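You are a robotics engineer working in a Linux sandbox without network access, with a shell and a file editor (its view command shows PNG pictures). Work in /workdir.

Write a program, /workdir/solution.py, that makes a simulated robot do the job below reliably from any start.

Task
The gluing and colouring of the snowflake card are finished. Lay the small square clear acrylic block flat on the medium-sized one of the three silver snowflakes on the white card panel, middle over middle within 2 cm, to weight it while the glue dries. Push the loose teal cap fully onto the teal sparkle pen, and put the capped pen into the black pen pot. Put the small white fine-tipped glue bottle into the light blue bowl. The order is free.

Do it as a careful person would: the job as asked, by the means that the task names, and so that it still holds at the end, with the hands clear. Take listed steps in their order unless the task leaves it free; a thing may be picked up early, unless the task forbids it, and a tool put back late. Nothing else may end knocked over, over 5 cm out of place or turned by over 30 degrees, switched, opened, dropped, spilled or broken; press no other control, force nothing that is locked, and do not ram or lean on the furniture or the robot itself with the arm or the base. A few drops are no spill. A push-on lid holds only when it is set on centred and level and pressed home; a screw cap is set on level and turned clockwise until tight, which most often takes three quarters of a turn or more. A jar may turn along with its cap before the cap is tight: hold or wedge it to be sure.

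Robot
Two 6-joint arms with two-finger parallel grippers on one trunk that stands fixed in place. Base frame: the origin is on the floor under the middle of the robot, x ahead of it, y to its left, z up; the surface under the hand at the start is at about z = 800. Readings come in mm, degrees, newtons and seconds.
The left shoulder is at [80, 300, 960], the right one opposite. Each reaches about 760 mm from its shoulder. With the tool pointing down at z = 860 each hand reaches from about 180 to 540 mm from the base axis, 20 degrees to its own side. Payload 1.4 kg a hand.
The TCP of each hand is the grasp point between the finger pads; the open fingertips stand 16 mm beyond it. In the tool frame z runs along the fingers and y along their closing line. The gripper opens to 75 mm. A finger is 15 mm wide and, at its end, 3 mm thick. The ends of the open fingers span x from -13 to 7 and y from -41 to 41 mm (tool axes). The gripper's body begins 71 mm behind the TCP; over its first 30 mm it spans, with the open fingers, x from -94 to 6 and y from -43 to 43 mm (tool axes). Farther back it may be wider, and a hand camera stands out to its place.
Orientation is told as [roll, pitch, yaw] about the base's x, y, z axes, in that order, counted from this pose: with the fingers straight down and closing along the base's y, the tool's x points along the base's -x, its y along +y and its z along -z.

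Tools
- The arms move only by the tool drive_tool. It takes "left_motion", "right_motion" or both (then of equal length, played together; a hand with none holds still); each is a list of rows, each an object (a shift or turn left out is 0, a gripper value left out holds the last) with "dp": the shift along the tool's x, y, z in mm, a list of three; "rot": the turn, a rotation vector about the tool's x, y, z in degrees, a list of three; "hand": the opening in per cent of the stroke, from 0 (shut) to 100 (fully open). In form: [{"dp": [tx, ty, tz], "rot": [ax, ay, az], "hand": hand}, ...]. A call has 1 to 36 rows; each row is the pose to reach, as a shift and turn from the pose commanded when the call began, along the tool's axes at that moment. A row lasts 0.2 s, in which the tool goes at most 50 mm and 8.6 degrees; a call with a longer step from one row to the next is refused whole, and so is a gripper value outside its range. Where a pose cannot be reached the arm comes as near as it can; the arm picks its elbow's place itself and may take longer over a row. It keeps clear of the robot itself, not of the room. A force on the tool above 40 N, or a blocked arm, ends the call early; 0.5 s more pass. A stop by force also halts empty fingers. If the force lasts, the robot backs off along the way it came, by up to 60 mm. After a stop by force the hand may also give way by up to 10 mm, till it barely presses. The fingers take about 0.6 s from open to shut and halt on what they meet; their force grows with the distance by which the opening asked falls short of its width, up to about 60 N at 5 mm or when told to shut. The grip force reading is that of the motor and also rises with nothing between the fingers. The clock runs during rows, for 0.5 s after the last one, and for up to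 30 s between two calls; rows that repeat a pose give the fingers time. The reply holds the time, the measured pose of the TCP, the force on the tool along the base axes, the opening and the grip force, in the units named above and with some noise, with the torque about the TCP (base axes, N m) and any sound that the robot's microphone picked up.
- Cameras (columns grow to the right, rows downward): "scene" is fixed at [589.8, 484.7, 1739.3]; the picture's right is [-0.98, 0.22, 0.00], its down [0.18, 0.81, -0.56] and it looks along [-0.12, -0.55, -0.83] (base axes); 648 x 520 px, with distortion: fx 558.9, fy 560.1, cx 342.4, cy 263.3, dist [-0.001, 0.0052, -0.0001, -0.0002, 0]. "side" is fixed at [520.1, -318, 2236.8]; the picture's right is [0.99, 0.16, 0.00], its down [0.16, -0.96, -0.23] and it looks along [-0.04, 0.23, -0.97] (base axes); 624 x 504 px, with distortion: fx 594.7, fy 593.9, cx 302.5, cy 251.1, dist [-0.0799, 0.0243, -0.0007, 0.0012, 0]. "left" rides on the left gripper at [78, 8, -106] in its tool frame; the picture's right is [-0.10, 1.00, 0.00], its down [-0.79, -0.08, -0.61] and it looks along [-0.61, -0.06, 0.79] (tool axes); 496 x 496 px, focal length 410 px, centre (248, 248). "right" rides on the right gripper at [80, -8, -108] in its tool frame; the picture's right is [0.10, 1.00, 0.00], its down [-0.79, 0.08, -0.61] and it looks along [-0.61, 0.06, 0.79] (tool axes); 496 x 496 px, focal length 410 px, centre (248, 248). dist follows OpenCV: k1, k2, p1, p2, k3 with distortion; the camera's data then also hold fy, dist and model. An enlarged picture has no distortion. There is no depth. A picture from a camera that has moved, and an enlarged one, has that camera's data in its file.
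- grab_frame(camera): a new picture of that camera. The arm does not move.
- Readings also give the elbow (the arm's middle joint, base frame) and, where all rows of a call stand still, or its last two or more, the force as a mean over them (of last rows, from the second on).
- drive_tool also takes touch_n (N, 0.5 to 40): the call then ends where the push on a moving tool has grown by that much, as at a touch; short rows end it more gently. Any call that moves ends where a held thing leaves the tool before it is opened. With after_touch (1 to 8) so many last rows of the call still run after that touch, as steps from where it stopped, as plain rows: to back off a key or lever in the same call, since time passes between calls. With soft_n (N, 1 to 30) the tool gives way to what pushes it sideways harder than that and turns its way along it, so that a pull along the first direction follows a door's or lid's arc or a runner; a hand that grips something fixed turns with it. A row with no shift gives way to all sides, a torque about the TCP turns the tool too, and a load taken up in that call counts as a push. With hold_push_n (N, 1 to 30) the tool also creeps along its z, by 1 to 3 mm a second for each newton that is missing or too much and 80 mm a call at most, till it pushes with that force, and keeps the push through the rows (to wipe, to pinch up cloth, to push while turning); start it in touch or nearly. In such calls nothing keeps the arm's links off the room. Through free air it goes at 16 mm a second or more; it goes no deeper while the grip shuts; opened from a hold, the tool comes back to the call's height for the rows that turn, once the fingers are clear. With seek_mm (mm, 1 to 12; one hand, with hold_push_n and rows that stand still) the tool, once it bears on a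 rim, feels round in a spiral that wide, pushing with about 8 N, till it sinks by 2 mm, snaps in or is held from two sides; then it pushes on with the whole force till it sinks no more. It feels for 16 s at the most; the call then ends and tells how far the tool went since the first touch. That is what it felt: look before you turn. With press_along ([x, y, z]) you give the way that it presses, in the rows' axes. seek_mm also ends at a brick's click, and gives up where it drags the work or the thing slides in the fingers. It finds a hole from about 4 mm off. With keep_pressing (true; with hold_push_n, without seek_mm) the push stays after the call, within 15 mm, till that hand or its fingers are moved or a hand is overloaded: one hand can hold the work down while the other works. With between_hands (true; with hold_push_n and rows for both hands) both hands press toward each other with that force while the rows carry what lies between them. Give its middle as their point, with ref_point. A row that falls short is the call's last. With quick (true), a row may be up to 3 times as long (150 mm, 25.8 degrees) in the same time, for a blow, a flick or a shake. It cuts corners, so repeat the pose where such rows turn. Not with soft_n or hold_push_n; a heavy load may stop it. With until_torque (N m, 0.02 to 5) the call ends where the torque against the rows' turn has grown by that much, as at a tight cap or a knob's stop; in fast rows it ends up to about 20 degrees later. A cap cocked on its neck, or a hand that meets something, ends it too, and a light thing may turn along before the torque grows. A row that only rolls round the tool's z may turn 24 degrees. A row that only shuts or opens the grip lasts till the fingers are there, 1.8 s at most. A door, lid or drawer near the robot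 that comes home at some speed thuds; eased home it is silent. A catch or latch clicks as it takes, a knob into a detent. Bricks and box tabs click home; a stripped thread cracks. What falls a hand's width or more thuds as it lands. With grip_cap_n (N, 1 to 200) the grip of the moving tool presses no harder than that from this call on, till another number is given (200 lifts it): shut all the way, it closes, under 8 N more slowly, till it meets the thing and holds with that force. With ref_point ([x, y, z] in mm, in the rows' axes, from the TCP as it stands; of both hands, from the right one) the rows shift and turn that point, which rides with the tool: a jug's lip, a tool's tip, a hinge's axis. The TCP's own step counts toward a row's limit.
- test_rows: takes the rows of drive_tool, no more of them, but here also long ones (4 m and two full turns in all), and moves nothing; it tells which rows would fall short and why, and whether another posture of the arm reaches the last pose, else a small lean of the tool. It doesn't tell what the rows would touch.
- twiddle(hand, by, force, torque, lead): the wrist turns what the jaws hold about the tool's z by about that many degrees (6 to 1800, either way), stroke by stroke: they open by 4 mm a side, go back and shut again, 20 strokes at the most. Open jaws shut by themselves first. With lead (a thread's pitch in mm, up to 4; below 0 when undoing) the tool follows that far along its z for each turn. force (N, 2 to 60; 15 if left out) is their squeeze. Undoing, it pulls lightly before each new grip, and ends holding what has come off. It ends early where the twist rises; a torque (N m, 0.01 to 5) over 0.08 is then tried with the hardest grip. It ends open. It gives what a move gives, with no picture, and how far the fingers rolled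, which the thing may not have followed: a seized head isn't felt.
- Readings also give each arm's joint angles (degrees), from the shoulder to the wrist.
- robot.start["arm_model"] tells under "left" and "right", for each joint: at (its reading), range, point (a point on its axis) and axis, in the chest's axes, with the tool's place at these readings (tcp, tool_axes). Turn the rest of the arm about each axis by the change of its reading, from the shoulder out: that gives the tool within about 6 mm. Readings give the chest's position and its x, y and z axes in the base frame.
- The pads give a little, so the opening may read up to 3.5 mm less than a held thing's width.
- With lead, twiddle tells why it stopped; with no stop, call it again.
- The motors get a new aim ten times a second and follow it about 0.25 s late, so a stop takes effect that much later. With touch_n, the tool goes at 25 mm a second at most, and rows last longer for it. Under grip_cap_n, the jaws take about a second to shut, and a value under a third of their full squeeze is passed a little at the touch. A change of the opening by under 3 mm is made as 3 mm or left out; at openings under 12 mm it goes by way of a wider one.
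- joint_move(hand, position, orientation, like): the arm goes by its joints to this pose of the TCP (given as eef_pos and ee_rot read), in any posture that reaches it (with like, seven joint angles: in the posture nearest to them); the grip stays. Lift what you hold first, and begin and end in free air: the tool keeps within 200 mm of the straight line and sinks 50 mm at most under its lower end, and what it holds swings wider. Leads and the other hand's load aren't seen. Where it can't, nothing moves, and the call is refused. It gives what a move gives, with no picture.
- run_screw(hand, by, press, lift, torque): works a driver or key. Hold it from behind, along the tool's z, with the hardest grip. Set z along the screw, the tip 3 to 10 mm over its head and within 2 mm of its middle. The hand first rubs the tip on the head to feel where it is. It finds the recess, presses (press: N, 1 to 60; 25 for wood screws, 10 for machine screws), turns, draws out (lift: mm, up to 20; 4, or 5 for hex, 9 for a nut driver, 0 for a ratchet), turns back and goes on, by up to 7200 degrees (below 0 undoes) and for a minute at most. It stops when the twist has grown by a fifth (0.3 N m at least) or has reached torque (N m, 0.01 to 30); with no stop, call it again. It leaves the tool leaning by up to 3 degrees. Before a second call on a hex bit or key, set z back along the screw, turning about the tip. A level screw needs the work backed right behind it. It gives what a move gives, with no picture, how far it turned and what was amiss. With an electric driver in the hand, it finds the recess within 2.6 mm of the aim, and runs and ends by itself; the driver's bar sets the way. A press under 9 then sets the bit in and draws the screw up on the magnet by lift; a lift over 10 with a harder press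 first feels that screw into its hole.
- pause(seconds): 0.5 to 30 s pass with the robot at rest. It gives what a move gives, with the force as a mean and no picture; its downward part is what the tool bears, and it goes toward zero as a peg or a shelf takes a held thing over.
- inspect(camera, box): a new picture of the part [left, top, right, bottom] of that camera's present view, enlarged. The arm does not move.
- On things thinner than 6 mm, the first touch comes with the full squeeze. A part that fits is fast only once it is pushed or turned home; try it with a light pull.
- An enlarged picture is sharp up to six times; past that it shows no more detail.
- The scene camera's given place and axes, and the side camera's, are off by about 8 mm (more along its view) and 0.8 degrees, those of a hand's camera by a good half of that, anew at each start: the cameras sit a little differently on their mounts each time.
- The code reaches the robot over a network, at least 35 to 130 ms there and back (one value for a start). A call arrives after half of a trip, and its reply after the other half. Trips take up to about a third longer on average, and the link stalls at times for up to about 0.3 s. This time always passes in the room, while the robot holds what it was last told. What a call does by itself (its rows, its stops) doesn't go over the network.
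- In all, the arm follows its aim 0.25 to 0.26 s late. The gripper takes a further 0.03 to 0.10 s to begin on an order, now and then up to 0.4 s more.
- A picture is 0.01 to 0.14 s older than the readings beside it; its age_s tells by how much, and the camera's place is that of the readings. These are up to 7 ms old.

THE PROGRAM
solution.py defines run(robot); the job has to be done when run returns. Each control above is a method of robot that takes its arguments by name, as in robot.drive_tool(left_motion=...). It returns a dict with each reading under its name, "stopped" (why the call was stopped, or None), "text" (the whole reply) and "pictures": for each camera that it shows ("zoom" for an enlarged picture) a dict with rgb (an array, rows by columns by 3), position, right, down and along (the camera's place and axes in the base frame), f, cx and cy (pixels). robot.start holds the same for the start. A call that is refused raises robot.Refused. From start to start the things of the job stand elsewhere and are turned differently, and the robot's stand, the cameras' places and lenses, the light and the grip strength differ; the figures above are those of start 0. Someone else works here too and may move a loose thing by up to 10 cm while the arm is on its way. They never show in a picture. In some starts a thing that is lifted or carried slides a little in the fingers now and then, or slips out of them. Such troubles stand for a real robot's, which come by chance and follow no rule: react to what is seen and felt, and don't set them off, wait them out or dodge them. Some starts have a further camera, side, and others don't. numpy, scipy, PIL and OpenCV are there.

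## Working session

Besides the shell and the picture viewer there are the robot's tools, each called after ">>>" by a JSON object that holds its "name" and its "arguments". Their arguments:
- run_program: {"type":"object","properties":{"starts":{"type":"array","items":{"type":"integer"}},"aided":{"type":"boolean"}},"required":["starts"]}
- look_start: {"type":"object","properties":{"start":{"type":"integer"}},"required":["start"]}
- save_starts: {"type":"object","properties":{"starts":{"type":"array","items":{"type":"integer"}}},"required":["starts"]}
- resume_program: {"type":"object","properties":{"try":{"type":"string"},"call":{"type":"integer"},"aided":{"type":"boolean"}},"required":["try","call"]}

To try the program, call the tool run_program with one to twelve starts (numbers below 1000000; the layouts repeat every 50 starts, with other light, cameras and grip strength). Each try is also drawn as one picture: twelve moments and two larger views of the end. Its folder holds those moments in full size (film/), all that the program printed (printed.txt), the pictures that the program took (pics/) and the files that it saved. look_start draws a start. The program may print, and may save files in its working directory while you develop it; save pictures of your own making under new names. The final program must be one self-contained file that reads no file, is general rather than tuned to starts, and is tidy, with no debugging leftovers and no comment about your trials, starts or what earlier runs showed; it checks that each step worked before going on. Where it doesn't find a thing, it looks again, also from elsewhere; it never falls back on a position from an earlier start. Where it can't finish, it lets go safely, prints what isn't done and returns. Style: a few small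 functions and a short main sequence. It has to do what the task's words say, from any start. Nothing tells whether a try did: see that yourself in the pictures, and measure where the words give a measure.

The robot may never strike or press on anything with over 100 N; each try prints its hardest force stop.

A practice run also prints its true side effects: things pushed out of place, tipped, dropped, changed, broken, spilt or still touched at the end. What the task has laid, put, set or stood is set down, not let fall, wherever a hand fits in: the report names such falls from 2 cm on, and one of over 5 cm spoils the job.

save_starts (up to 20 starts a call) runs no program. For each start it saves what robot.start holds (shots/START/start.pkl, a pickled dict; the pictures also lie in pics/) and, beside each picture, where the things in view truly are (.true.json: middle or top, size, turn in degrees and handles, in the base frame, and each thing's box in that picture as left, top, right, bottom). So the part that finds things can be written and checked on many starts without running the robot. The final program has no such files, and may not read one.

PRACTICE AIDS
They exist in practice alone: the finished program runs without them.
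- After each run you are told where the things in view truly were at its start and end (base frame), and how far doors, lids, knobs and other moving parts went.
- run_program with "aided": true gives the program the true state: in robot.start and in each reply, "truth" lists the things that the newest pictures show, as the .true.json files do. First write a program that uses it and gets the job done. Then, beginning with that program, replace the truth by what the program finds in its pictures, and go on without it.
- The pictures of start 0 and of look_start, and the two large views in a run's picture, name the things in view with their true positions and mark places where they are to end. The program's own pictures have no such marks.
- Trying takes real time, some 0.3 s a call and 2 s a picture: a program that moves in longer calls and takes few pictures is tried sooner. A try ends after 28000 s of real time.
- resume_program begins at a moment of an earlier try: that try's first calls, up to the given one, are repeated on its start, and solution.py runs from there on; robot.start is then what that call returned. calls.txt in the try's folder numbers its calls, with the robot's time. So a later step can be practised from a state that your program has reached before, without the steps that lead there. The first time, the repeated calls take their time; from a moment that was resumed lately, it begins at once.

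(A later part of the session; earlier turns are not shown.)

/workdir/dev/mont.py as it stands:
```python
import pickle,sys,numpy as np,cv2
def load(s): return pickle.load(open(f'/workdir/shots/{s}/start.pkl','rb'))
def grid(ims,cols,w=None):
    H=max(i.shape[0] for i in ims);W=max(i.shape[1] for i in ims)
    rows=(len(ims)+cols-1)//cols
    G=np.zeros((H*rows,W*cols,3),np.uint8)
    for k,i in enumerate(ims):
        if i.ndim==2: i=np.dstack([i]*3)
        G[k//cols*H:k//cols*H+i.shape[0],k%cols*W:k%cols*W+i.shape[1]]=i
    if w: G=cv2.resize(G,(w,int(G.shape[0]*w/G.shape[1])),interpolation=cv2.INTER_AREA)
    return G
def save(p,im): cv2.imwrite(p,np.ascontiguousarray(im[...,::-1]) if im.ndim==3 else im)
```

>>> {"name": "run_program", "arguments": {"starts": [3], "aided": true}}

```text
start 3: the program ran to its end; ended at 1 s after 14 calls; force stops 0; side effects: none; picture: runs/004_start3/film.png
truly, at the start (base frame, mm): small acrylic block middle [481.0, -26.0, 805.0], turned 19.0 degrees; medium silver snowflake middle [727.0, 3.0, 804.0], turned -88.0 degrees; teal sparkle pen middle [495.0, 99.0, 806.0], turned -90.0 degrees; pen pot middle [453.0, 313.0, 849.0], turned 66.0 degrees; fine-tip glue bottle middle [575.0, -120.0, 812.0], turned -90.0 degrees; blue sorting bowl middle [520.0, -359.0, 821.0], turned -27.0 degrees; pen middle [425.0, 311.0, 875.0], turned 2.0 degrees; pencil middle [434.0, 339.0, 889.0], turned -53.0 degrees; marker pen middle [444.0, 299.0, 871.0], turned 172.0 degrees; pen middle [465.0, 338.0, 875.0], turned -112.0 degrees; pencil middle [472.0, 287.0, 889.0], turned 128.0 degrees; pen middle [481.0, 317.0, 875.0], turned -174.0 degrees; silver sparkle pen middle [664.0, -368.0, 806.0], turned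 95.0 degrees; glue nozzle middle [615.0, -120.0, 812.0], turned -90.0 degrees; silver pen cap middle [669.0, -424.0, 806.0], turned 95.0 degrees; teal pen cap middle [560.0, 130.0, 820.0], turned -90.0 degrees
truly, at the end (base frame, mm): small acrylic block middle [481.0, -26.0, 805.0], turned 19.0 degrees; medium silver snowflake middle [727.0, 3.0, 804.0], turned -88.0 degrees; teal sparkle pen middle [495.0, 99.0, 806.0], turned -90.0 degrees; pen pot middle [453.0, 313.0, 849.0], turned 66.0 degrees; fine-tip glue bottle middle [575.0, -120.0, 812.0], turned -90.0 degrees; blue sorting bowl middle [520.0, -359.0, 821.0], turned -27.0 degrees; pen middle [425.0, 311.0, 875.0], turned 2.0 degrees; pencil middle [434.0, 339.0, 889.0], turned -53.0 degrees; marker pen middle [444.0, 299.0, 871.0], turned 172.0 degrees; pen middle [465.0, 338.0, 875.0], turned -112.0 degrees; pencil middle [472.0, 287.0, 889.0], turned 128.0 degrees; pen middle [481.0, 317.0, 875.0], turned -174.0 degrees; silver sparkle pen middle [664.0, -368.0, 806.0], turned 95.0 degrees; glue nozzle middle [615.0, -120.0, 812.0], turned -90.0 degrees; silver pen cap middle [669.0, -424.0, 806.0], turned 95.0 degrees; teal pen cap middle [560.0, 130.0, 820.0], turned -90.0 degrees
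2.77 times; it has an f, cx and cy of its own
```

```bash
cd /workdir; ls runs/004_start3; python3 - <<'E'
import sys; sys.path.insert(0,'/workdir/dev')
from mont import *
o=pickle.load(open('/workdir/runs/004_start3/z.pkl','rb'))
for k,q in o.items(): print(k,q['rgb'].shape,q['f'],q['cx'],q['cy'])
ims=[cv2.resize(q['rgb'],(480,480)) for k,q in o.items() if k[1]=='scene' or k[0] in('teal pen cap',)]
save('/workdir/v/a.png',grid(ims,4))
E
```

```text
calls.txt
film
film.png
pics
printed.txt
solution.py
z.pkl
('teal pen cap', 'scene') (520, 648, 3) 3837.0 955.7 -543.9
('teal pen cap', 'side') (503, 624, 3) 6039.9 -338.0 -143.4
('teal sparkle pen', 'scene') (520, 648, 3) 2707.2 581.6 -239.9
('teal sparkle pen', 'side') (503, 624, 3) 4088.4 -14.3 144.3
('pen pot', 'scene') (520, 648, 3) 1858.7 345.8 -315.8
('pen pot', 'side') (503, 624, 3) 2771.1 -322.6 311.7
('fine-tip glue bottle', 'scene') (520, 648, 3) 4047.0 1087.7 98.9
('fine-tip glue bottle', 'side') (503, 624, 3) 5148.6 653.3 -213.1
('small acrylic block', 'scene') (520, 648, 3) 4527.0 746.8 -160.5
('small acrylic block', 'side') (503, 624, 3) 6190.2 346.5 109.2
('medium silver snowflake', 'scene') (520, 648, 3) 2315.2 1114.6 -74.4
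('medium silver snowflake', 'side') (503, 624, 3) 3184.9 220.3 -360.7
('L', 'scene') (520, 648, 3) 1588.0 409.5 536.8
('L', 'side') (503, 624, 3) 1740.2 687.6 343.0
```

View /workdir/v/a.png

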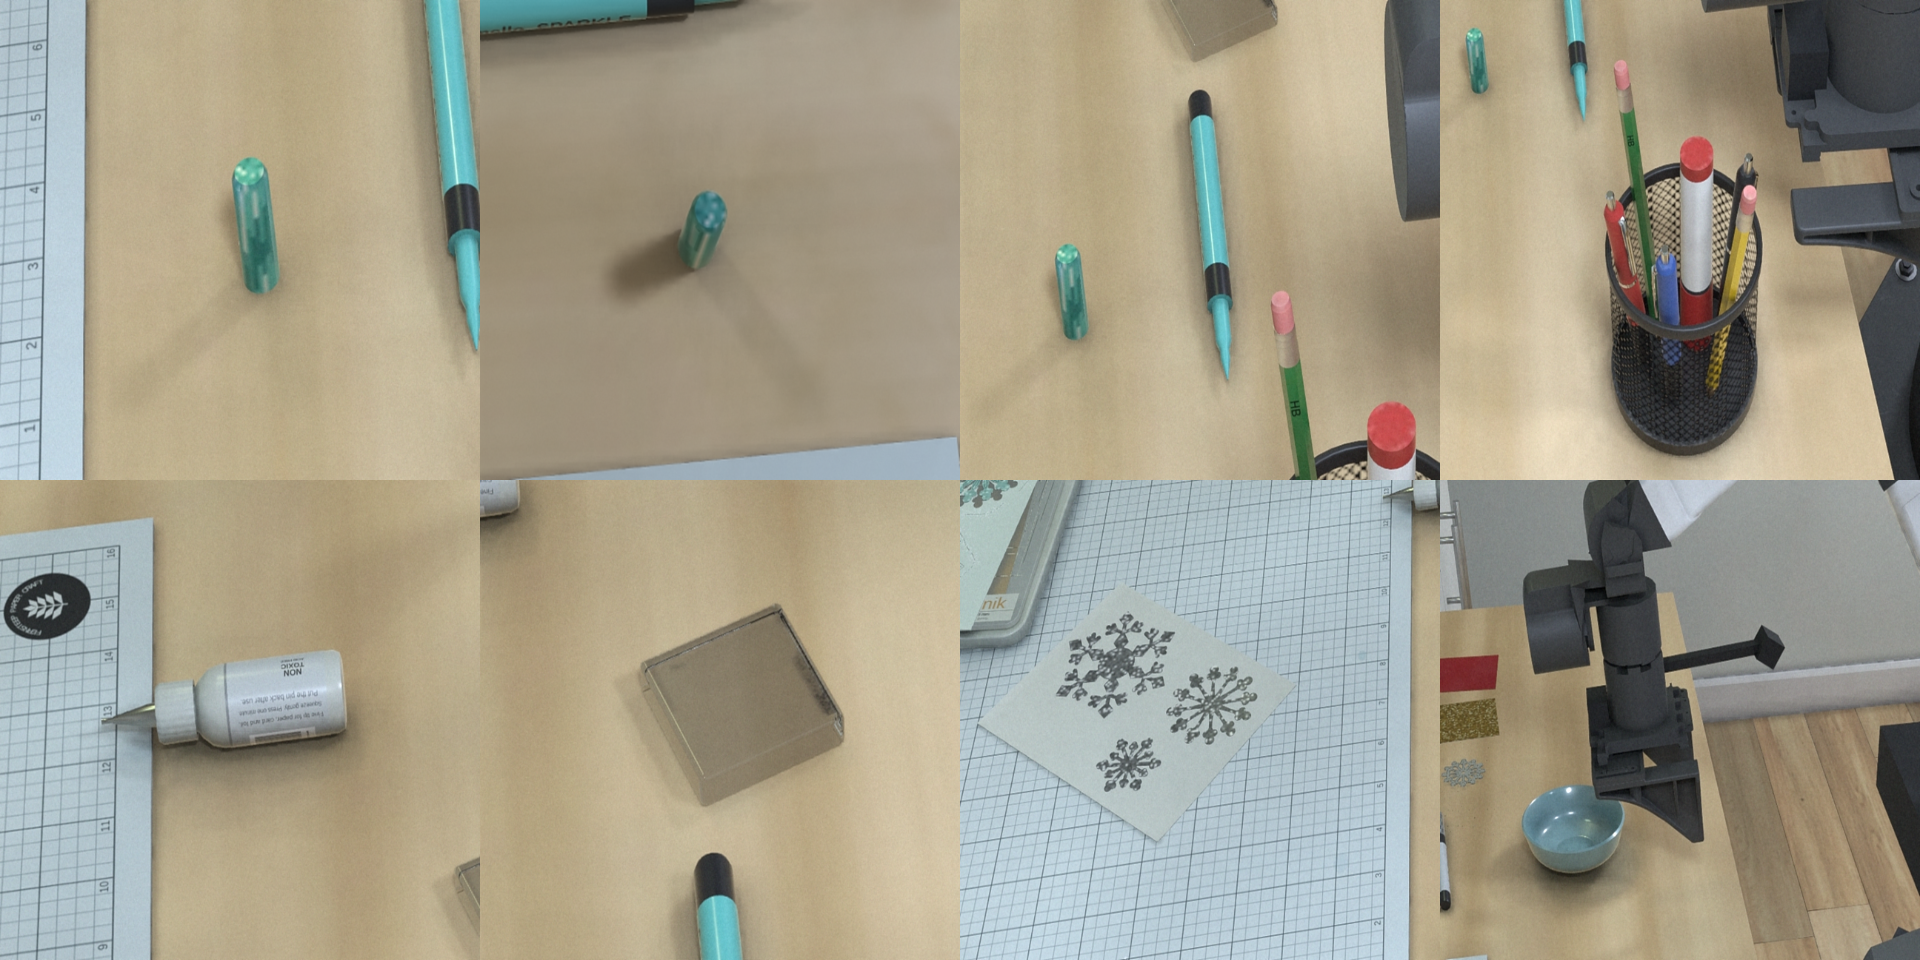

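```bash
cd /workdir; python3 - <<'E'
import sys; sys.path.insert(0,'/workdir/dev')
from mont import *
o=pickle.load(open('/workdir/runs/004_start3/z.pkl','rb'))
s=load(3)
def proj(p,X):
    d=np.array(X,float)-p['position']
    z=d@p['along']
    return np.array([p['cx']+p['f']*(d@p['right'])/z,p['cy']+p['f']*(d@p['down'])/z])
ims=[]
m=s['arm_model']['right']
for cam in ('scene','side'):
    q=o['L',cam]; im=cv2.resize(q['rgb'],None,fx=1.5,fy=1.5,interpolation=cv2.INTER_CUBIC)
    im=(255*(im/255)**0.6).astype(np.uint8)
    c=s['pictures']['right']
    for X,col in [(s['right_eef_pos'],(255,0,0)),(c['position'],(0,255,0)),(c['position']-c['along']*30,(0,255,255)),(c['position']-c['along']*60,(0,255,255))]+[(np.array(p)+[0,0,960],(255,255,0)) for p in m['point'][4:]]:
        u=proj(q,X)*1.5; cv2.circle(im,(int(u[0]),int(u[1])),4,col,-1)
    ims.append(im)
save('/workdir/v/a.png',grid(ims,2))
E
```

```text
(no output)
```

View /workdir/v/a.png

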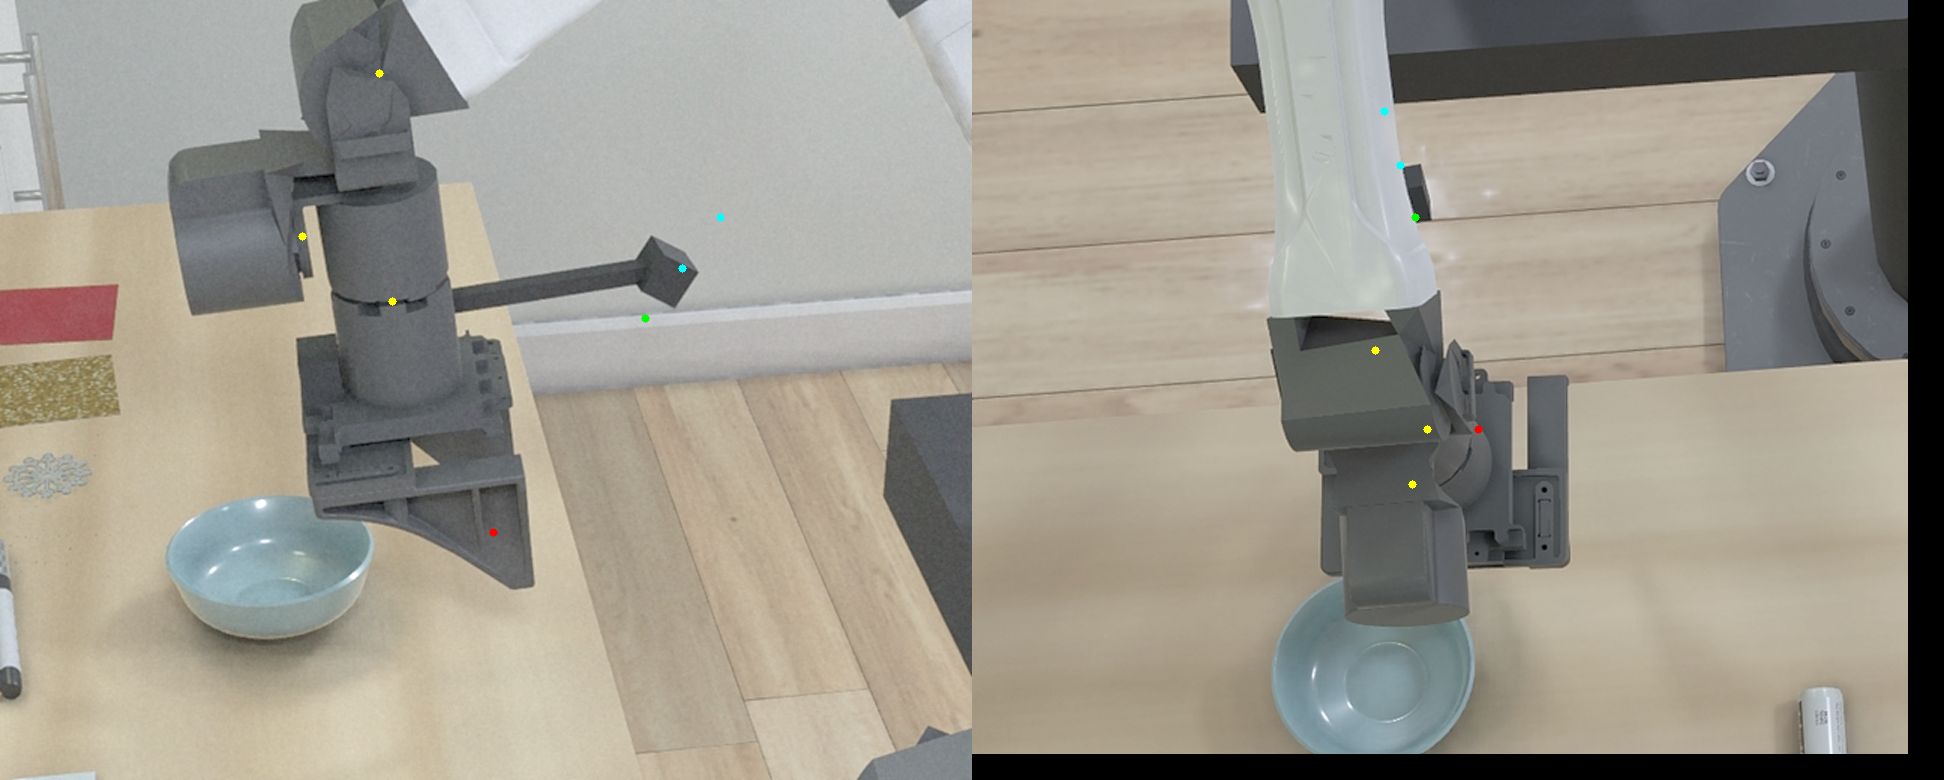

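```bash
cd /workdir; python3 - <<'E'
import sys; sys.path.insert(0,'/workdir/dev')
from mont import *
from scipy.spatial.transform import Rotation as Ro
np.set_printoptions(precision=2,suppress=True,linewidth=150)
for s in (0,4,14,21):
  d=load(s)
  for h in ('left','right'):
    m=d['arm_model'][h]
    P=np.array(m['point']);A=np.array(m['axis']);t=np.array(m['tcp']);R=np.array(m['tool_axes']).T
    ref=np.array([0,0,0,90,90,90,0.])
    for j in range(6,-1,-1):
        if j==2: continue
        r=Ro.from_rotvec(A[j]/np.linalg.norm(A[j])*np.radians(ref[j]-m['at'][j])).as_matrix()
        t=P[j]+r@(t-P[j]);R=r@R
        P[j+1:]=P[j]+(P[j+1:]-P[j])@r.T;A[j+1:]=A[j+1:]@r.T
    p=d['pictures'][h]; Rt=np.array(m['tool_axes']).T
    print(s,h,P[[1,3,4,5,6]].ravel(),t,R.ravel().round(3))
    print('   cam',Rt.T@(p['position']-d[h+'_eef_pos']),Rt.T@p['along'],p['f'],p['rgb'].shape)
E
```

```text
0 left [ 80.   299.97   0.    79.99 299.99 263.95 325.01 300.01 324.02 364.46 300.05 249.97 324.94 300.04 214.71] [280.94 300.03  83.78] [-1. -0. -0. -0.  1. -0.  0. -0. -1.]
   cam [  78.52    7.2  -105.13] [-0.61 -0.06  0.79] 409.5 (496, 496, 3)
0 right [  80.   -299.99    0.     79.99 -299.94  264.04  324.99 -299.94  323.98  364.54 -300.02  250.05  325.02 -300.    214.68] [ 281.03 -299.97   83.71] [-1. -0.  0. -0.  1.  0. -0.  0. -1.]
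   cam [  79.6    -8.61 -107.23] [-0.61  0.06  0.79] 409.5 (496, 496, 3)
4 left [ 80.   299.99   0.    79.98 299.93 264.03 324.97 299.97 324.06 364.47 299.95 250.   324.93 299.96 214.76] [281.   300.02  83.73] [-1. -0.  0. -0.  1. -0. -0. -0. -1.]
   cam [  80.04    8.06 -107.68] [-0.61 -0.06  0.79] 409.5 (496, 496, 3)
4 right [  80.   -300.      0.     79.99 -299.99  263.99  324.99 -299.98  323.99  364.55 -299.97  249.96  325.03 -300.02  214.68] [ 280.99 -300.02   83.73] [-1. -0. -0. -0.  1.  0.  0. -0. -1.]
   cam [  80.62   -7.37 -107.21] [-0.61  0.06  0.79] 409.5 (496, 496, 3)
14 left [ 80.   300.02   0.    80.   299.96 264.02 324.96 300.01 324.01 364.5  299.94 250.03 325.01 300.   214.71] [280.98 300.01  83.69] [-1. -0.  0. -0.  1.  0. -0.  0. -1.]
   cam [  80.19    7.3  -107.31] [-0.61 -0.06  0.79] 409.5 (496, 496, 3)
14 right [  80.   -299.98    0.     79.95 -299.97  263.99  325.02 -299.99  323.99  364.52 -300.05  249.98  325.02 -300.03  214.69] [ 281.04 -300.01   83.71] [-1.  0. -0.  0.  1. -0. -0. -0. -1.]
   cam [  80.07   -8.37 -107.57] [-0.61  0.06  0.79] 409.5 (496, 496, 3)
21 left [ 80.   300.02   0.    79.99 299.97 264.02 325.   299.96 324.01 364.45 300.   250.06 324.93 299.98 214.71] [280.97 299.96  83.69] [-1.  0.  0.  0.  1. -0. -0. -0. -1.]
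   cam [  80.04    8.26 -107.57] [-0.61 -0.06  0.79] 409.5 (496, 496, 3)
21 right [  80.   -300.      0.     79.99 -299.97  264.04  325.   -299.95  323.94  364.5  -300.05  249.93  325.   -300.    214.64] [ 281.03 -300.01   83.66] [-1. -0. -0.  0.  1. -0.  0. -0. -1.]
   cam [  79.96   -6.93 -107.15] [-0.61  0.06  0.79] 409.5 (496, 496, 3)
```

```bash
cd /workdir; cat > dev/kin.py <<'E'
import numpy as np
from scipy.spatial.transform import Rotation as Rot
SIDE={'left':1,'right':-1}
DOWN=np.diag([-1.,1.,-1.])
LO=np.array([-148,-88,2,-88,2,-118.]);HI=np.array([173,118,175,88,178,118.])
def rot(ax,deg): return Rot.from_euler(ax,deg,degrees=True).as_matrix()
def attitude(heading,pitch,roll=0.):
    return rot('z',heading)@rot('y',pitch-90)@rot('z',roll)@DOWN
def fk(hand,q):
    s=SIDE[hand]; a=np.radians([q[1],q[1]+q[2]-13.76,q[1]+q[2]+q[3]]); L=np.array([264,252.24,74])
    Z=rot('z',-s*q[0])
    R=Z@rot('YXZ',[q[1]+q[2]+q[3]-180,s*(q[4]-90),s*q[5]])@DOWN
    W=np.array([60,300*s,960])+Z@[20+L@np.sin(a),0,L@np.cos(a)]
    return W+R@[44,0,166.3],R
def ik(hand,p,R):
    s=SIDE[hand]; W=p-R@[44,0,166.3]-[60,300*s,960]
    a=np.degrees(np.arctan2(W[1],W[0]))
    al,be,ga=Rot.from_matrix(rot('z',-a)@R@DOWN).as_euler('YXZ',degrees=True)
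    r=np.hypot(W[0],W[1])-20+74*np.sin(np.radians(al)); z=W[2]+74*np.cos(np.radians(al))
    d=np.hypot(r,z); c=(d*d-264**2-252.24**2)/(2*264*252.24)
    bend=np.arccos(np.clip(c,-1,1))
    q2=np.degrees(np.arctan2(r,z)-np.arctan2(252.24*np.sin(bend),264+252.24*np.cos(bend)))
    q3=np.degrees(bend)+13.76
    q=np.array([-s*a,q2,q3,al+180-q2-q3,90+s*be,s*ga])
    return q,min(516.2-d,(q-LO).min(),(HI-q).min())
def joints(r,hand): return np.delete(r[hand+'_joint angles'],2)
def reading(r,hand): return np.array(r[hand+'_eef_pos']),rot('xyz',r[hand+'_ee_rot'])@DOWN
E
cat > solution.py <<'E'
import sys; sys.path.insert(0,'/workdir/dev')
import numpy as np, cv2, pickle
from kin import *
class Arm:
    def __init__(s,robot,hand):
        s.robot=robot;s.hand=hand;s.p,s.R=reading(robot.start,hand)
    def go(s,p,R,speed=30,**kw):
        q0=ik(s.hand,s.p,s.R)[0];q1=ik(s.hand,p,R)[0]
        n=int(max(np.linalg.norm(p-s.p)/speed,Rot.from_matrix(s.R.T@R).magnitude()*57.3/5))+1
        rows=[]
        for t in np.linspace(0,1,n+1)[1:]:
            P=s.p+(p-s.p)*t; rv=Rot.from_matrix(s.R.T@R).as_rotvec(degrees=True)*t
            rows.append({'dp':list(s.R.T@(P-s.p)),'rot':list(rv)})
        rows+=[rows[-1]]*2
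        o=s.robot.drive_tool(**{s.hand+'_motion':rows},**kw)
        s.p,s.R=p,R
        return o
def run(robot):
    s=robot.start; log=[]
    T={t['name']:t for t in s['truth']}
    fl=np.array(T['medium silver snowflake']['centre'])
    A={h:Arm(robot,h) for h in SIDE}
    for h,a in A.items():
        o=a.go(a.p+[0,0,90],a.R)
        print(o['text'],list(o['pictures']))
        o=a.go(np.array([400,330*SIDE[h],1080.]),attitude(0,50))
    p=s['pictures']['side']
    for dx in (-50,110):
      for dy in (-90,50,190):
        d=fl+[dx,dy,0]-p['position']; u=p['cx']+p['f']*(d@p['right'])/(d@p['along']);v=p['cy']+p['f']*(d@p['down'])/(d@p['along'])
        try: log.append(('side',robot.inspect(camera='side',box=[int(u-52),int(v-42),int(u+52),int(v+42)])['pictures']['zoom']))
        except robot.Refused as e: print(e)
    rng=np.random.default_rng(1)
    for h,a in A.items():
        n=0
        while n<14:
            tgt=fl+[rng.uniform(-90,40),rng.uniform(-90,170),0]
            th=rng.uniform(55,100); hd=rng.uniform(-30,30)-SIDE[h]*35
            R=attitude(hd,th,rng.uniform(-15,15)); al=R@[-.45,0,.89]
            z=rng.uniform(890,1000)
            cam=tgt-al*(z+(R@[80,0,-107])[2]-803)/-al[2]; P=cam-R@[80,0,-107]
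            if ik(h,P,R)[1]<10 or P[1]*SIDE[h]<-30 or (h=='left' and P[1]>150 and z<1000) or P[0]<330: continue
            if n==0: a.go(np.array([400,100*SIDE[h],1060.]),attitude(-30*SIDE[h],55))
            o=a.go(P,R); n+=1
            g=o if h in o['pictures'] else robot.grab_frame(camera=h)
            log.append((h,P,R,{k:v for k,v in o.items() if k!='pictures'},g['pictures'][h]))
            print(h,(reading(o,h)[0]-P).round(1),Rot.from_matrix(reading(o,h)[1]@R.T).as_rotvec(degrees=True).round(1),(fk(h,joints(o,h))[0]-reading(o,h)[0]).round(1),o[h+'_force'],o['stopped'])
        a.go(np.array([400,100*SIDE[h],1060.]),attitude(-30*SIDE[h],55))
        a.go(np.array([400,330*SIDE[h],1080.]),attitude(0,50))
    pickle.dump((fl,log),open('z.pkl','wb'))
E
```

```text
(no output)
```

>>> {"name": "run_program", "arguments": {"starts": [1], "aided": true}}

```text
start 1: the program ran to its end; ended at 82 s after 72 calls; force stops 0; side effects: none; picture: runs/005_start1/film.png
truly, at the start (base frame, mm): small acrylic block middle [462.0, -12.0, 805.0], turned 119.0 degrees; medium silver snowflake middle [627.0, 53.0, 804.0], turned -88.0 degrees; teal sparkle pen middle [395.0, 149.0, 806.0], turned -90.0 degrees; pen pot middle [455.0, 393.0, 849.0], turned -88.0 degrees; fine-tip glue bottle middle [475.0, -70.0, 812.0], turned -90.0 degrees; blue sorting bowl middle [311.0, -175.0, 821.0], turned -164.0 degrees; pen middle [431.0, 377.0, 875.0], turned 32.0 degrees; pencil middle [427.0, 407.0, 889.0], turned -26.0 degrees; pen middle [455.0, 365.0, 875.0], turned 94.0 degrees; silver sparkle pen middle [564.0, -318.0, 806.0], turned 95.0 degrees; marker pen middle [456.0, 410.0, 871.0], turned 19.0 degrees; pencil middle [483.0, 378.0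, 889.0], turned 153.0 degrees; pen middle [479.0, 407.0, 875.0], turned -152.0 degrees; silver pen cap middle [569.0, -374.0, 806.0], turned 95.0 degrees; teal pen cap middle [460.0, 180.0, 820.0], turned -90.0 degrees; gold sparkle pen middle [601.0, -322.0, 806.0], turned 98.0 degrees
truly, at the end (base frame, mm): small acrylic block middle [462.0, -12.0, 805.0], turned 119.0 degrees; medium silver snowflake middle [627.0, 53.0, 804.0], turned -88.0 degrees; teal sparkle pen middle [395.0, 149.0, 806.0], turned -90.0 degrees; pen pot middle [455.0, 393.0, 849.0], turned -88.0 degrees; fine-tip glue bottle middle [475.0, -70.0, 812.0], turned -90.0 degrees; blue sorting bowl middle [311.0, -175.0, 821.0], turned -164.0 degrees; pencil middle [427.0, 407.0, 889.0], turned -26.0 degrees; pen middle [431.0, 377.0, 875.0], turned 32.0 degrees; pencil middle [483.0, 378.0, 889.0], turned 153.0 degrees; pen middle [455.0, 365.0, 875.0], turned 94.0 degrees; pen middle [479.0, 407.0, 875.0], turned -152.0 degrees; marker pen middle [456.0, 410.0, 871.0], turned 19.0 degrees; teal pen cap middle [460.0, 180.0, 820.0], turned -90.0 degrees; large acrylic block middle [555.0, 325.0, 806.0], turned -82.0 degrees; silver sparkle pen middle [564.0, -318.0, 806.0], turned 95.0 degrees; silver pen cap middle [569.0, -374.0, 806.0], turned 95.0 degrees
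ight_grip_width: 74.9
right_gripper_force: 0.2
right_joint angles: [-0.3, 24.9, 0.0, 76.8, 79.1, 89.6, -0.3]
right_elbow: [191.2, -300.9, 1199.2]
right joints allow a turn about the tool's z of: [120.0, -120.0]
chest position: [-0.1, -0.0, 960.0]
chest axes: [[1.0, 0.0, 0.0], [0.0, 1.0, 0.0], [0.0, 0.0, 1.0]] []
left [-1.6 -0.2  1.8] [-0.  -0.6  0.4] [-0.   0.2 -0.1] [-5.7, 1.6, -2.2] None
left [-1.6 -2.8  4. ] [-0.3 -0.4 -0.8] [ 0.1 -0.1  0.1] [-7.1, 2.0, -2.0] None
left [ 2.1 -1.  -0.2] [-0.1  0.4 -0.3] [-0.2  0.   0.1] [3.8, -1.5, 1.9] None
left [-1.8 -1.4  4. ] [-0.1 -0.6  0.3] [0.  0.2 0.1] [-4.6, 2.5, -1.9] None
left [-0.4 -1.8 -2.1] [0.3 0.5 0.3] [ 0.1 -0.   0.4] [3.9, -1.8, 0.1] None
left [ 0.8  2.  -6.5] [0.8 0.6 0.4] [0.1 0.2 0.2] [0.6, 0.3, -2.9] None
left [-0.3 -1.   5.6] [ 0.1 -0.4  0.2] [ 0.1 -0.3  0.3] [-1.9, -0.1, 1.7] None
left [0.4 0.5 4.8] [-0.4 -0.3 -0.3] [ 0.  -0.4 -0.3] [-9.6, 6.1, -3.1] None
left [-0.9  1.5 -7.5] [ 0.2  0.8 -0.4] [-0.1 -0.4  0.2] [6.0, -3.6, 1.3] None
left [-0.4 -0.7 -5.6] [0.5 0.1 0.3] [ 0.2  0.6 -0.3] [5.1, -3.2, 0.8] None
left [0.2 1.4 4. ] [-0.  -0.5  0.5] [-0.1  0.1 -0.5] [-5.6, 2.1, -0.8] None
left [-1.4 -1.7 -6.6] [ 0.1  0.8 -0.4] [-0.1 -0.1 -0.3] [9.9, -4.1, 1.9] None
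left [ 1.4  0.6 -5.4] [-0.2  0.6  0.4] [ 0.  -0.6 -0.1] [4.2, -1.4, -0.2] None
left [-3.1  0.2  4.1] [ 0.1 -0.2  0.4] [ 0.  -0.4  0.3] [-3.6, 1.9, 0.5] None
right [-2.6 -3.4  1.7] [-0.3  0.  -0.7] [0.1 0.  0.3] [-4.2, -3.2, 0.5] None
right [ 1.5  2.2 -2.7] [-0.1 -0.2  0.3] [-0.  -0.2 -0.2] [3.2, 3.1, 0.3] None
right [-0.1 -2.1  3.2] [-0.2 -0.4 -0.3] [ 0.5 -0.4 -0.1] [-3.5, -3.5, -0.5] None
right [ 1.3  3.4 -3.6] [0.2 0.3 0.8] [ 0.2 -0.   0.2] [2.6, 1.7, 0.6] None
right [-0.8 -1.2 -2.5] [-0.4  0.4 -0.4] [-0.  -0.1  0.2] [3.4, 2.5, 0.9] None
right [-1.4 -1.1  0.4] [ 0.5 -0.   0.1] [0.  0.1 0.3] [-3.8, -5.7, -1.6] None
right [-1.2 -0.8  2.5] [-0.2 -0.7 -0.4] [ 0.3 -0.3 -0.2] [-5.4, -1.2, -2.2] None
right [ 0.6  0.6 -5.1] [-0.1  0.5  0.5] [-0.3  0.3 -0.7] [2.7, 0.9, 0.6] None
right [-0.8 -1.8  3.6] [ 0.  -0.3  0.2] [-0.2  0.2  0.1] [-6.6, -3.4, -1.2] None
right [ 0.1  1.7 -4.9] [ 0.2  0.6 -0. ] [ 0.2 -0.6 -0.4] [4.4, 4.0, 0.3] None
right [-2.8 -1.3  0.4] [-0.2  0.  -0.2] [ 0.3 -0.5  0.3] [-3.0, -2.7, 1.1] None
right [ 0.5 -0.3 -8.1] [-0.7  0.7 -0.3] [-0.   0.2 -0.5] [1.0, 0.6, -1.4] None
right [-2.1 -0.8  3.3] [-0.3 -0.4 -0.3] [-0.1  0.1 -0.3] [-0.3, -0.2, 0.0] None
right [ -1.4   0.6 -10.1] [-0.7  1.1  0.4] [-0.4  0.3 -0.1] [-1.0, -0.2, -1.5] None
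```

```bash
cd /workdir; head -22 runs/005_start1/printed.txt | cut -c1-150; python3 - <<'E'
import sys; sys.path.insert(0,'/workdir/dev')
from mont import *
fl,log=pickle.load(open('/workdir/runs/005_start1/z.pkl','rb'))
ims=[l[-1]['rgb'] for l in log if l[0]!='side']
save('/workdir/v/a.png',grid(ims[:4]+ims[14:18],4,1600))
E
```

```text
time: 1.8
left_eef_pos: [305.6, 300.1, 970.6]
left_ee_rot: [0.5, 0.6, -0.5]
left_force: [-0.1, 0.2, -2.1]
left_mean force: [-0.47, -0.19, -2.08]
left_ft_torque: [-0.03, -0.03, 0.0]
left_grip_width: 74.9
left_gripper_force: 0.0
left_joint angles: [0.4, 4.3, 0.0, 102.3, 73.9, 90.5, -0.2]
left_elbow: [99.9, 300.1, 1222.9]
right_eef_pos: [397.1, -300.9, 884.8]
right_ee_rot: [0.4, 0.0, 0.0]
right_force: [0.4, -0.8, 0.4]
right_mean force: [-0.19, -0.08, -0.2]
right_ft_torque: [0.02, -0.01, -0.02]
right_grip_width: 74.9
right_gripper_force: 0.1
right_joint angles: [-0.3, 26.7, 0.0, 93.3, 59.9, 89.6, -0.3]
right_elbow: [199.0, -301.0, 1196.1]
left joints allow a turn about the tool's z of: [120.0, -120.0]
chest position: [-0.1, -0.0, 960.0]
chest axes: [[1.0, 0.0, 0.0], [0.0, 1.0, 0.0], [0.0, 0.0, 1.0]] []
```

View /workdir/v/a.png

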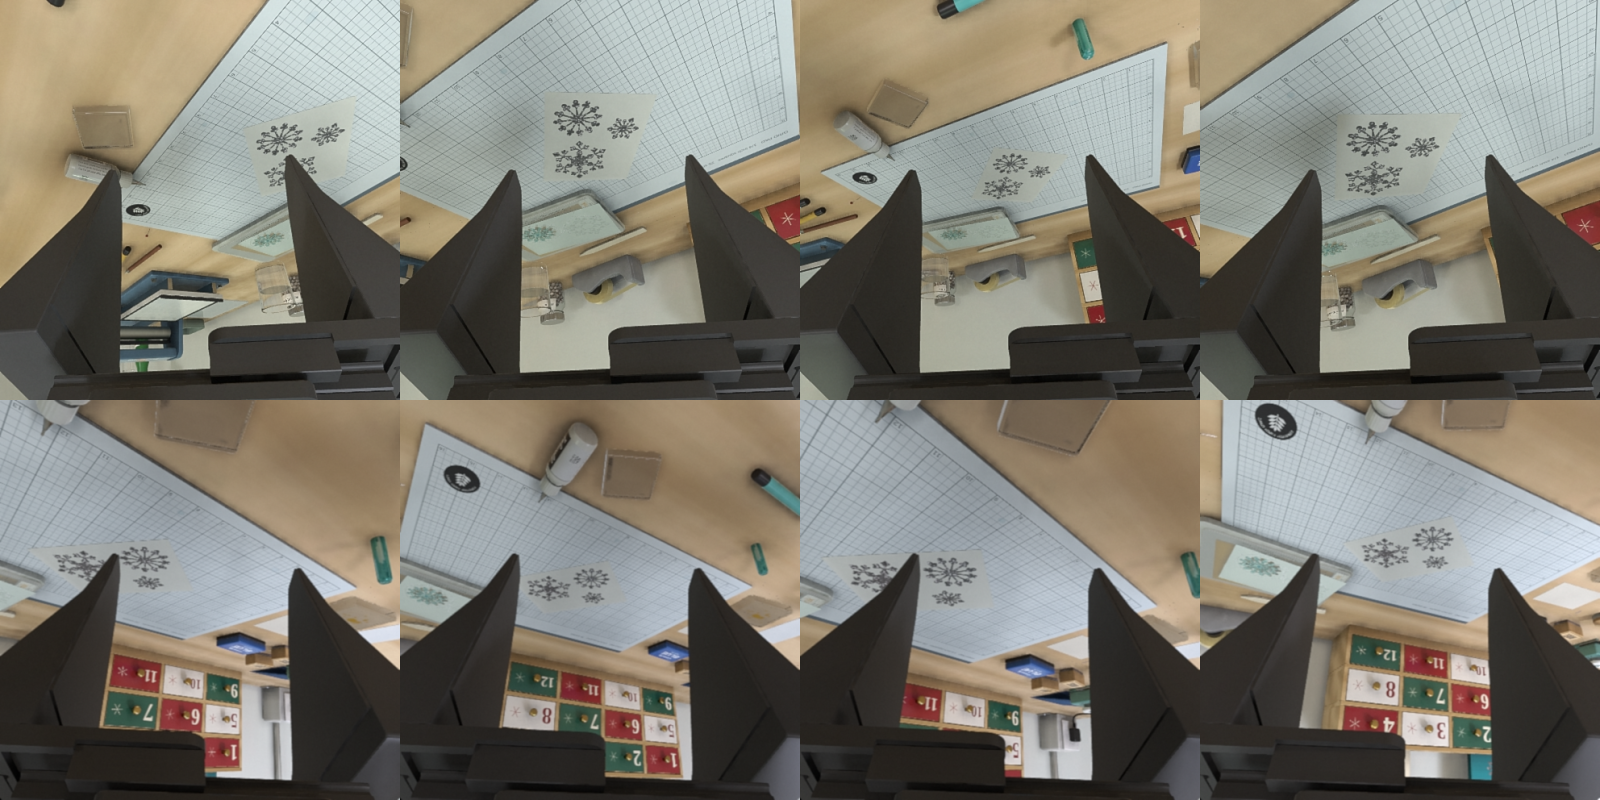

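```bash
cd /workdir; cat > dev/geo.py <<'E'
import numpy as np,cv2,json,pickle
from scipy.spatial.transform import Rotation as Rot
from scipy.optimize import least_squares
def axes(p): return np.array([p['right'],p['down'],p['along']],float)
def proj(p,X):
    d=(np.array(X,float)-p['position'])@axes(p).T
    x=d[...,0]/d[...,2];y=d[...,1]/d[...,2]
    if 'dist' in p and p['dist'] is not None:
        k1,k2,p1,p2,k3=p['dist'];r=x*x+y*y;g=1+r*(k1+r*(k2+r*k3))
        x,y=x*g+2*p1*x*y+p2*(r+2*x*x),y*g+p1*(r+2*y*y)+2*p2*x*y
    return np.stack([p['cx']+p['f']*x,p['cy']+p.get('fy',p['f'])*y],-1)
def moved(p,v):
    q=dict(p);A=axes(p)@Rot.from_rotvec(v[3:],degrees=True).as_matrix().T
    q['position']=np.array(p['position'])+v[:3];q['right'],q['down'],q['along']=A
    return q
def ortho(p,x0,x1,y0,y1,z,res):
    X,Y=np.meshgrid(np.arange(x0,x1,res),np.arange(y1,y0,-res))
    P=np.dstack([X,Y,np.full(X.shape,z)])
    uv=proj(p,P).astype(np.float32)-0.5
    uv[((P-p['position'])@p['along'])<1]=-10
    h,w=p['rgb'].shape[:2]
    ok=(uv[...,0]>1)&(uv[...,0]<w-2)&(uv[...,1]>1)&(uv[...,1]<h-2)
    return cv2.remap(p['rgb'],uv[...,0],uv[...,1],cv2.INTER_LINEAR),ok
def refine_by_truth(p,things):
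    use=[t for t in things if t['name'] not in('pen','pencil','marker pen','pen pot','blue sorting bowl') and t['box'][0]>0 and t['box'][1]>0 and t['box'][2]<p['rgb'].shape[1]-1 and t['box'][3]<p['rgb'].shape[0]-1]
    X=np.array([t['centre'] for t in use]);b=np.array([t['box'] for t in use],float);uv=(b[:,:2]+b[:,2:])/2
    r=least_squares(lambda v:np.r_[((proj(moved(p,v),X)-uv)/.6).ravel(),v[:3]/8,v[3:]/.6],np.zeros(6),loss='soft_l1')
    return r.x,r.fun[:-6].std()*.6
E
python3 - <<'E'
import sys; sys.path.insert(0,'/workdir/dev')
from mont import *
from geo import *
fl,log=pickle.load(open('/workdir/runs/005_start1/z.pkl','rb'))
s=load(1)
v,e=refine_by_truth(s['pictures']['side'],json.load(open('/workdir/shots/1/pics/000_side.true.json'))['things']);print(v,e)
acc=0;n=0
for l in log:
    if l[0]=='side':
        im,ok=ortho(moved(l[1],v),fl[0]-170,fl[0]+220,fl[1]-220,fl[1]+300,803,.5)
        acc=acc+im*ok[...,None]*1.;n=n+ok
im=(acc/np.maximum(n,1)[...,None]).astype(np.uint8)
pickle.dump(im,open('/workdir/dev/mat.pkl','wb'))
cv2.circle(im,(340,600),4,(255,0,0),-1)
save('/workdir/v/a.png',im)
E
```

```text
[ 0.11210024  3.03901639  7.90284668 -0.34538985 -0.27372436  0.50118089] 1.9692185254495922
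```

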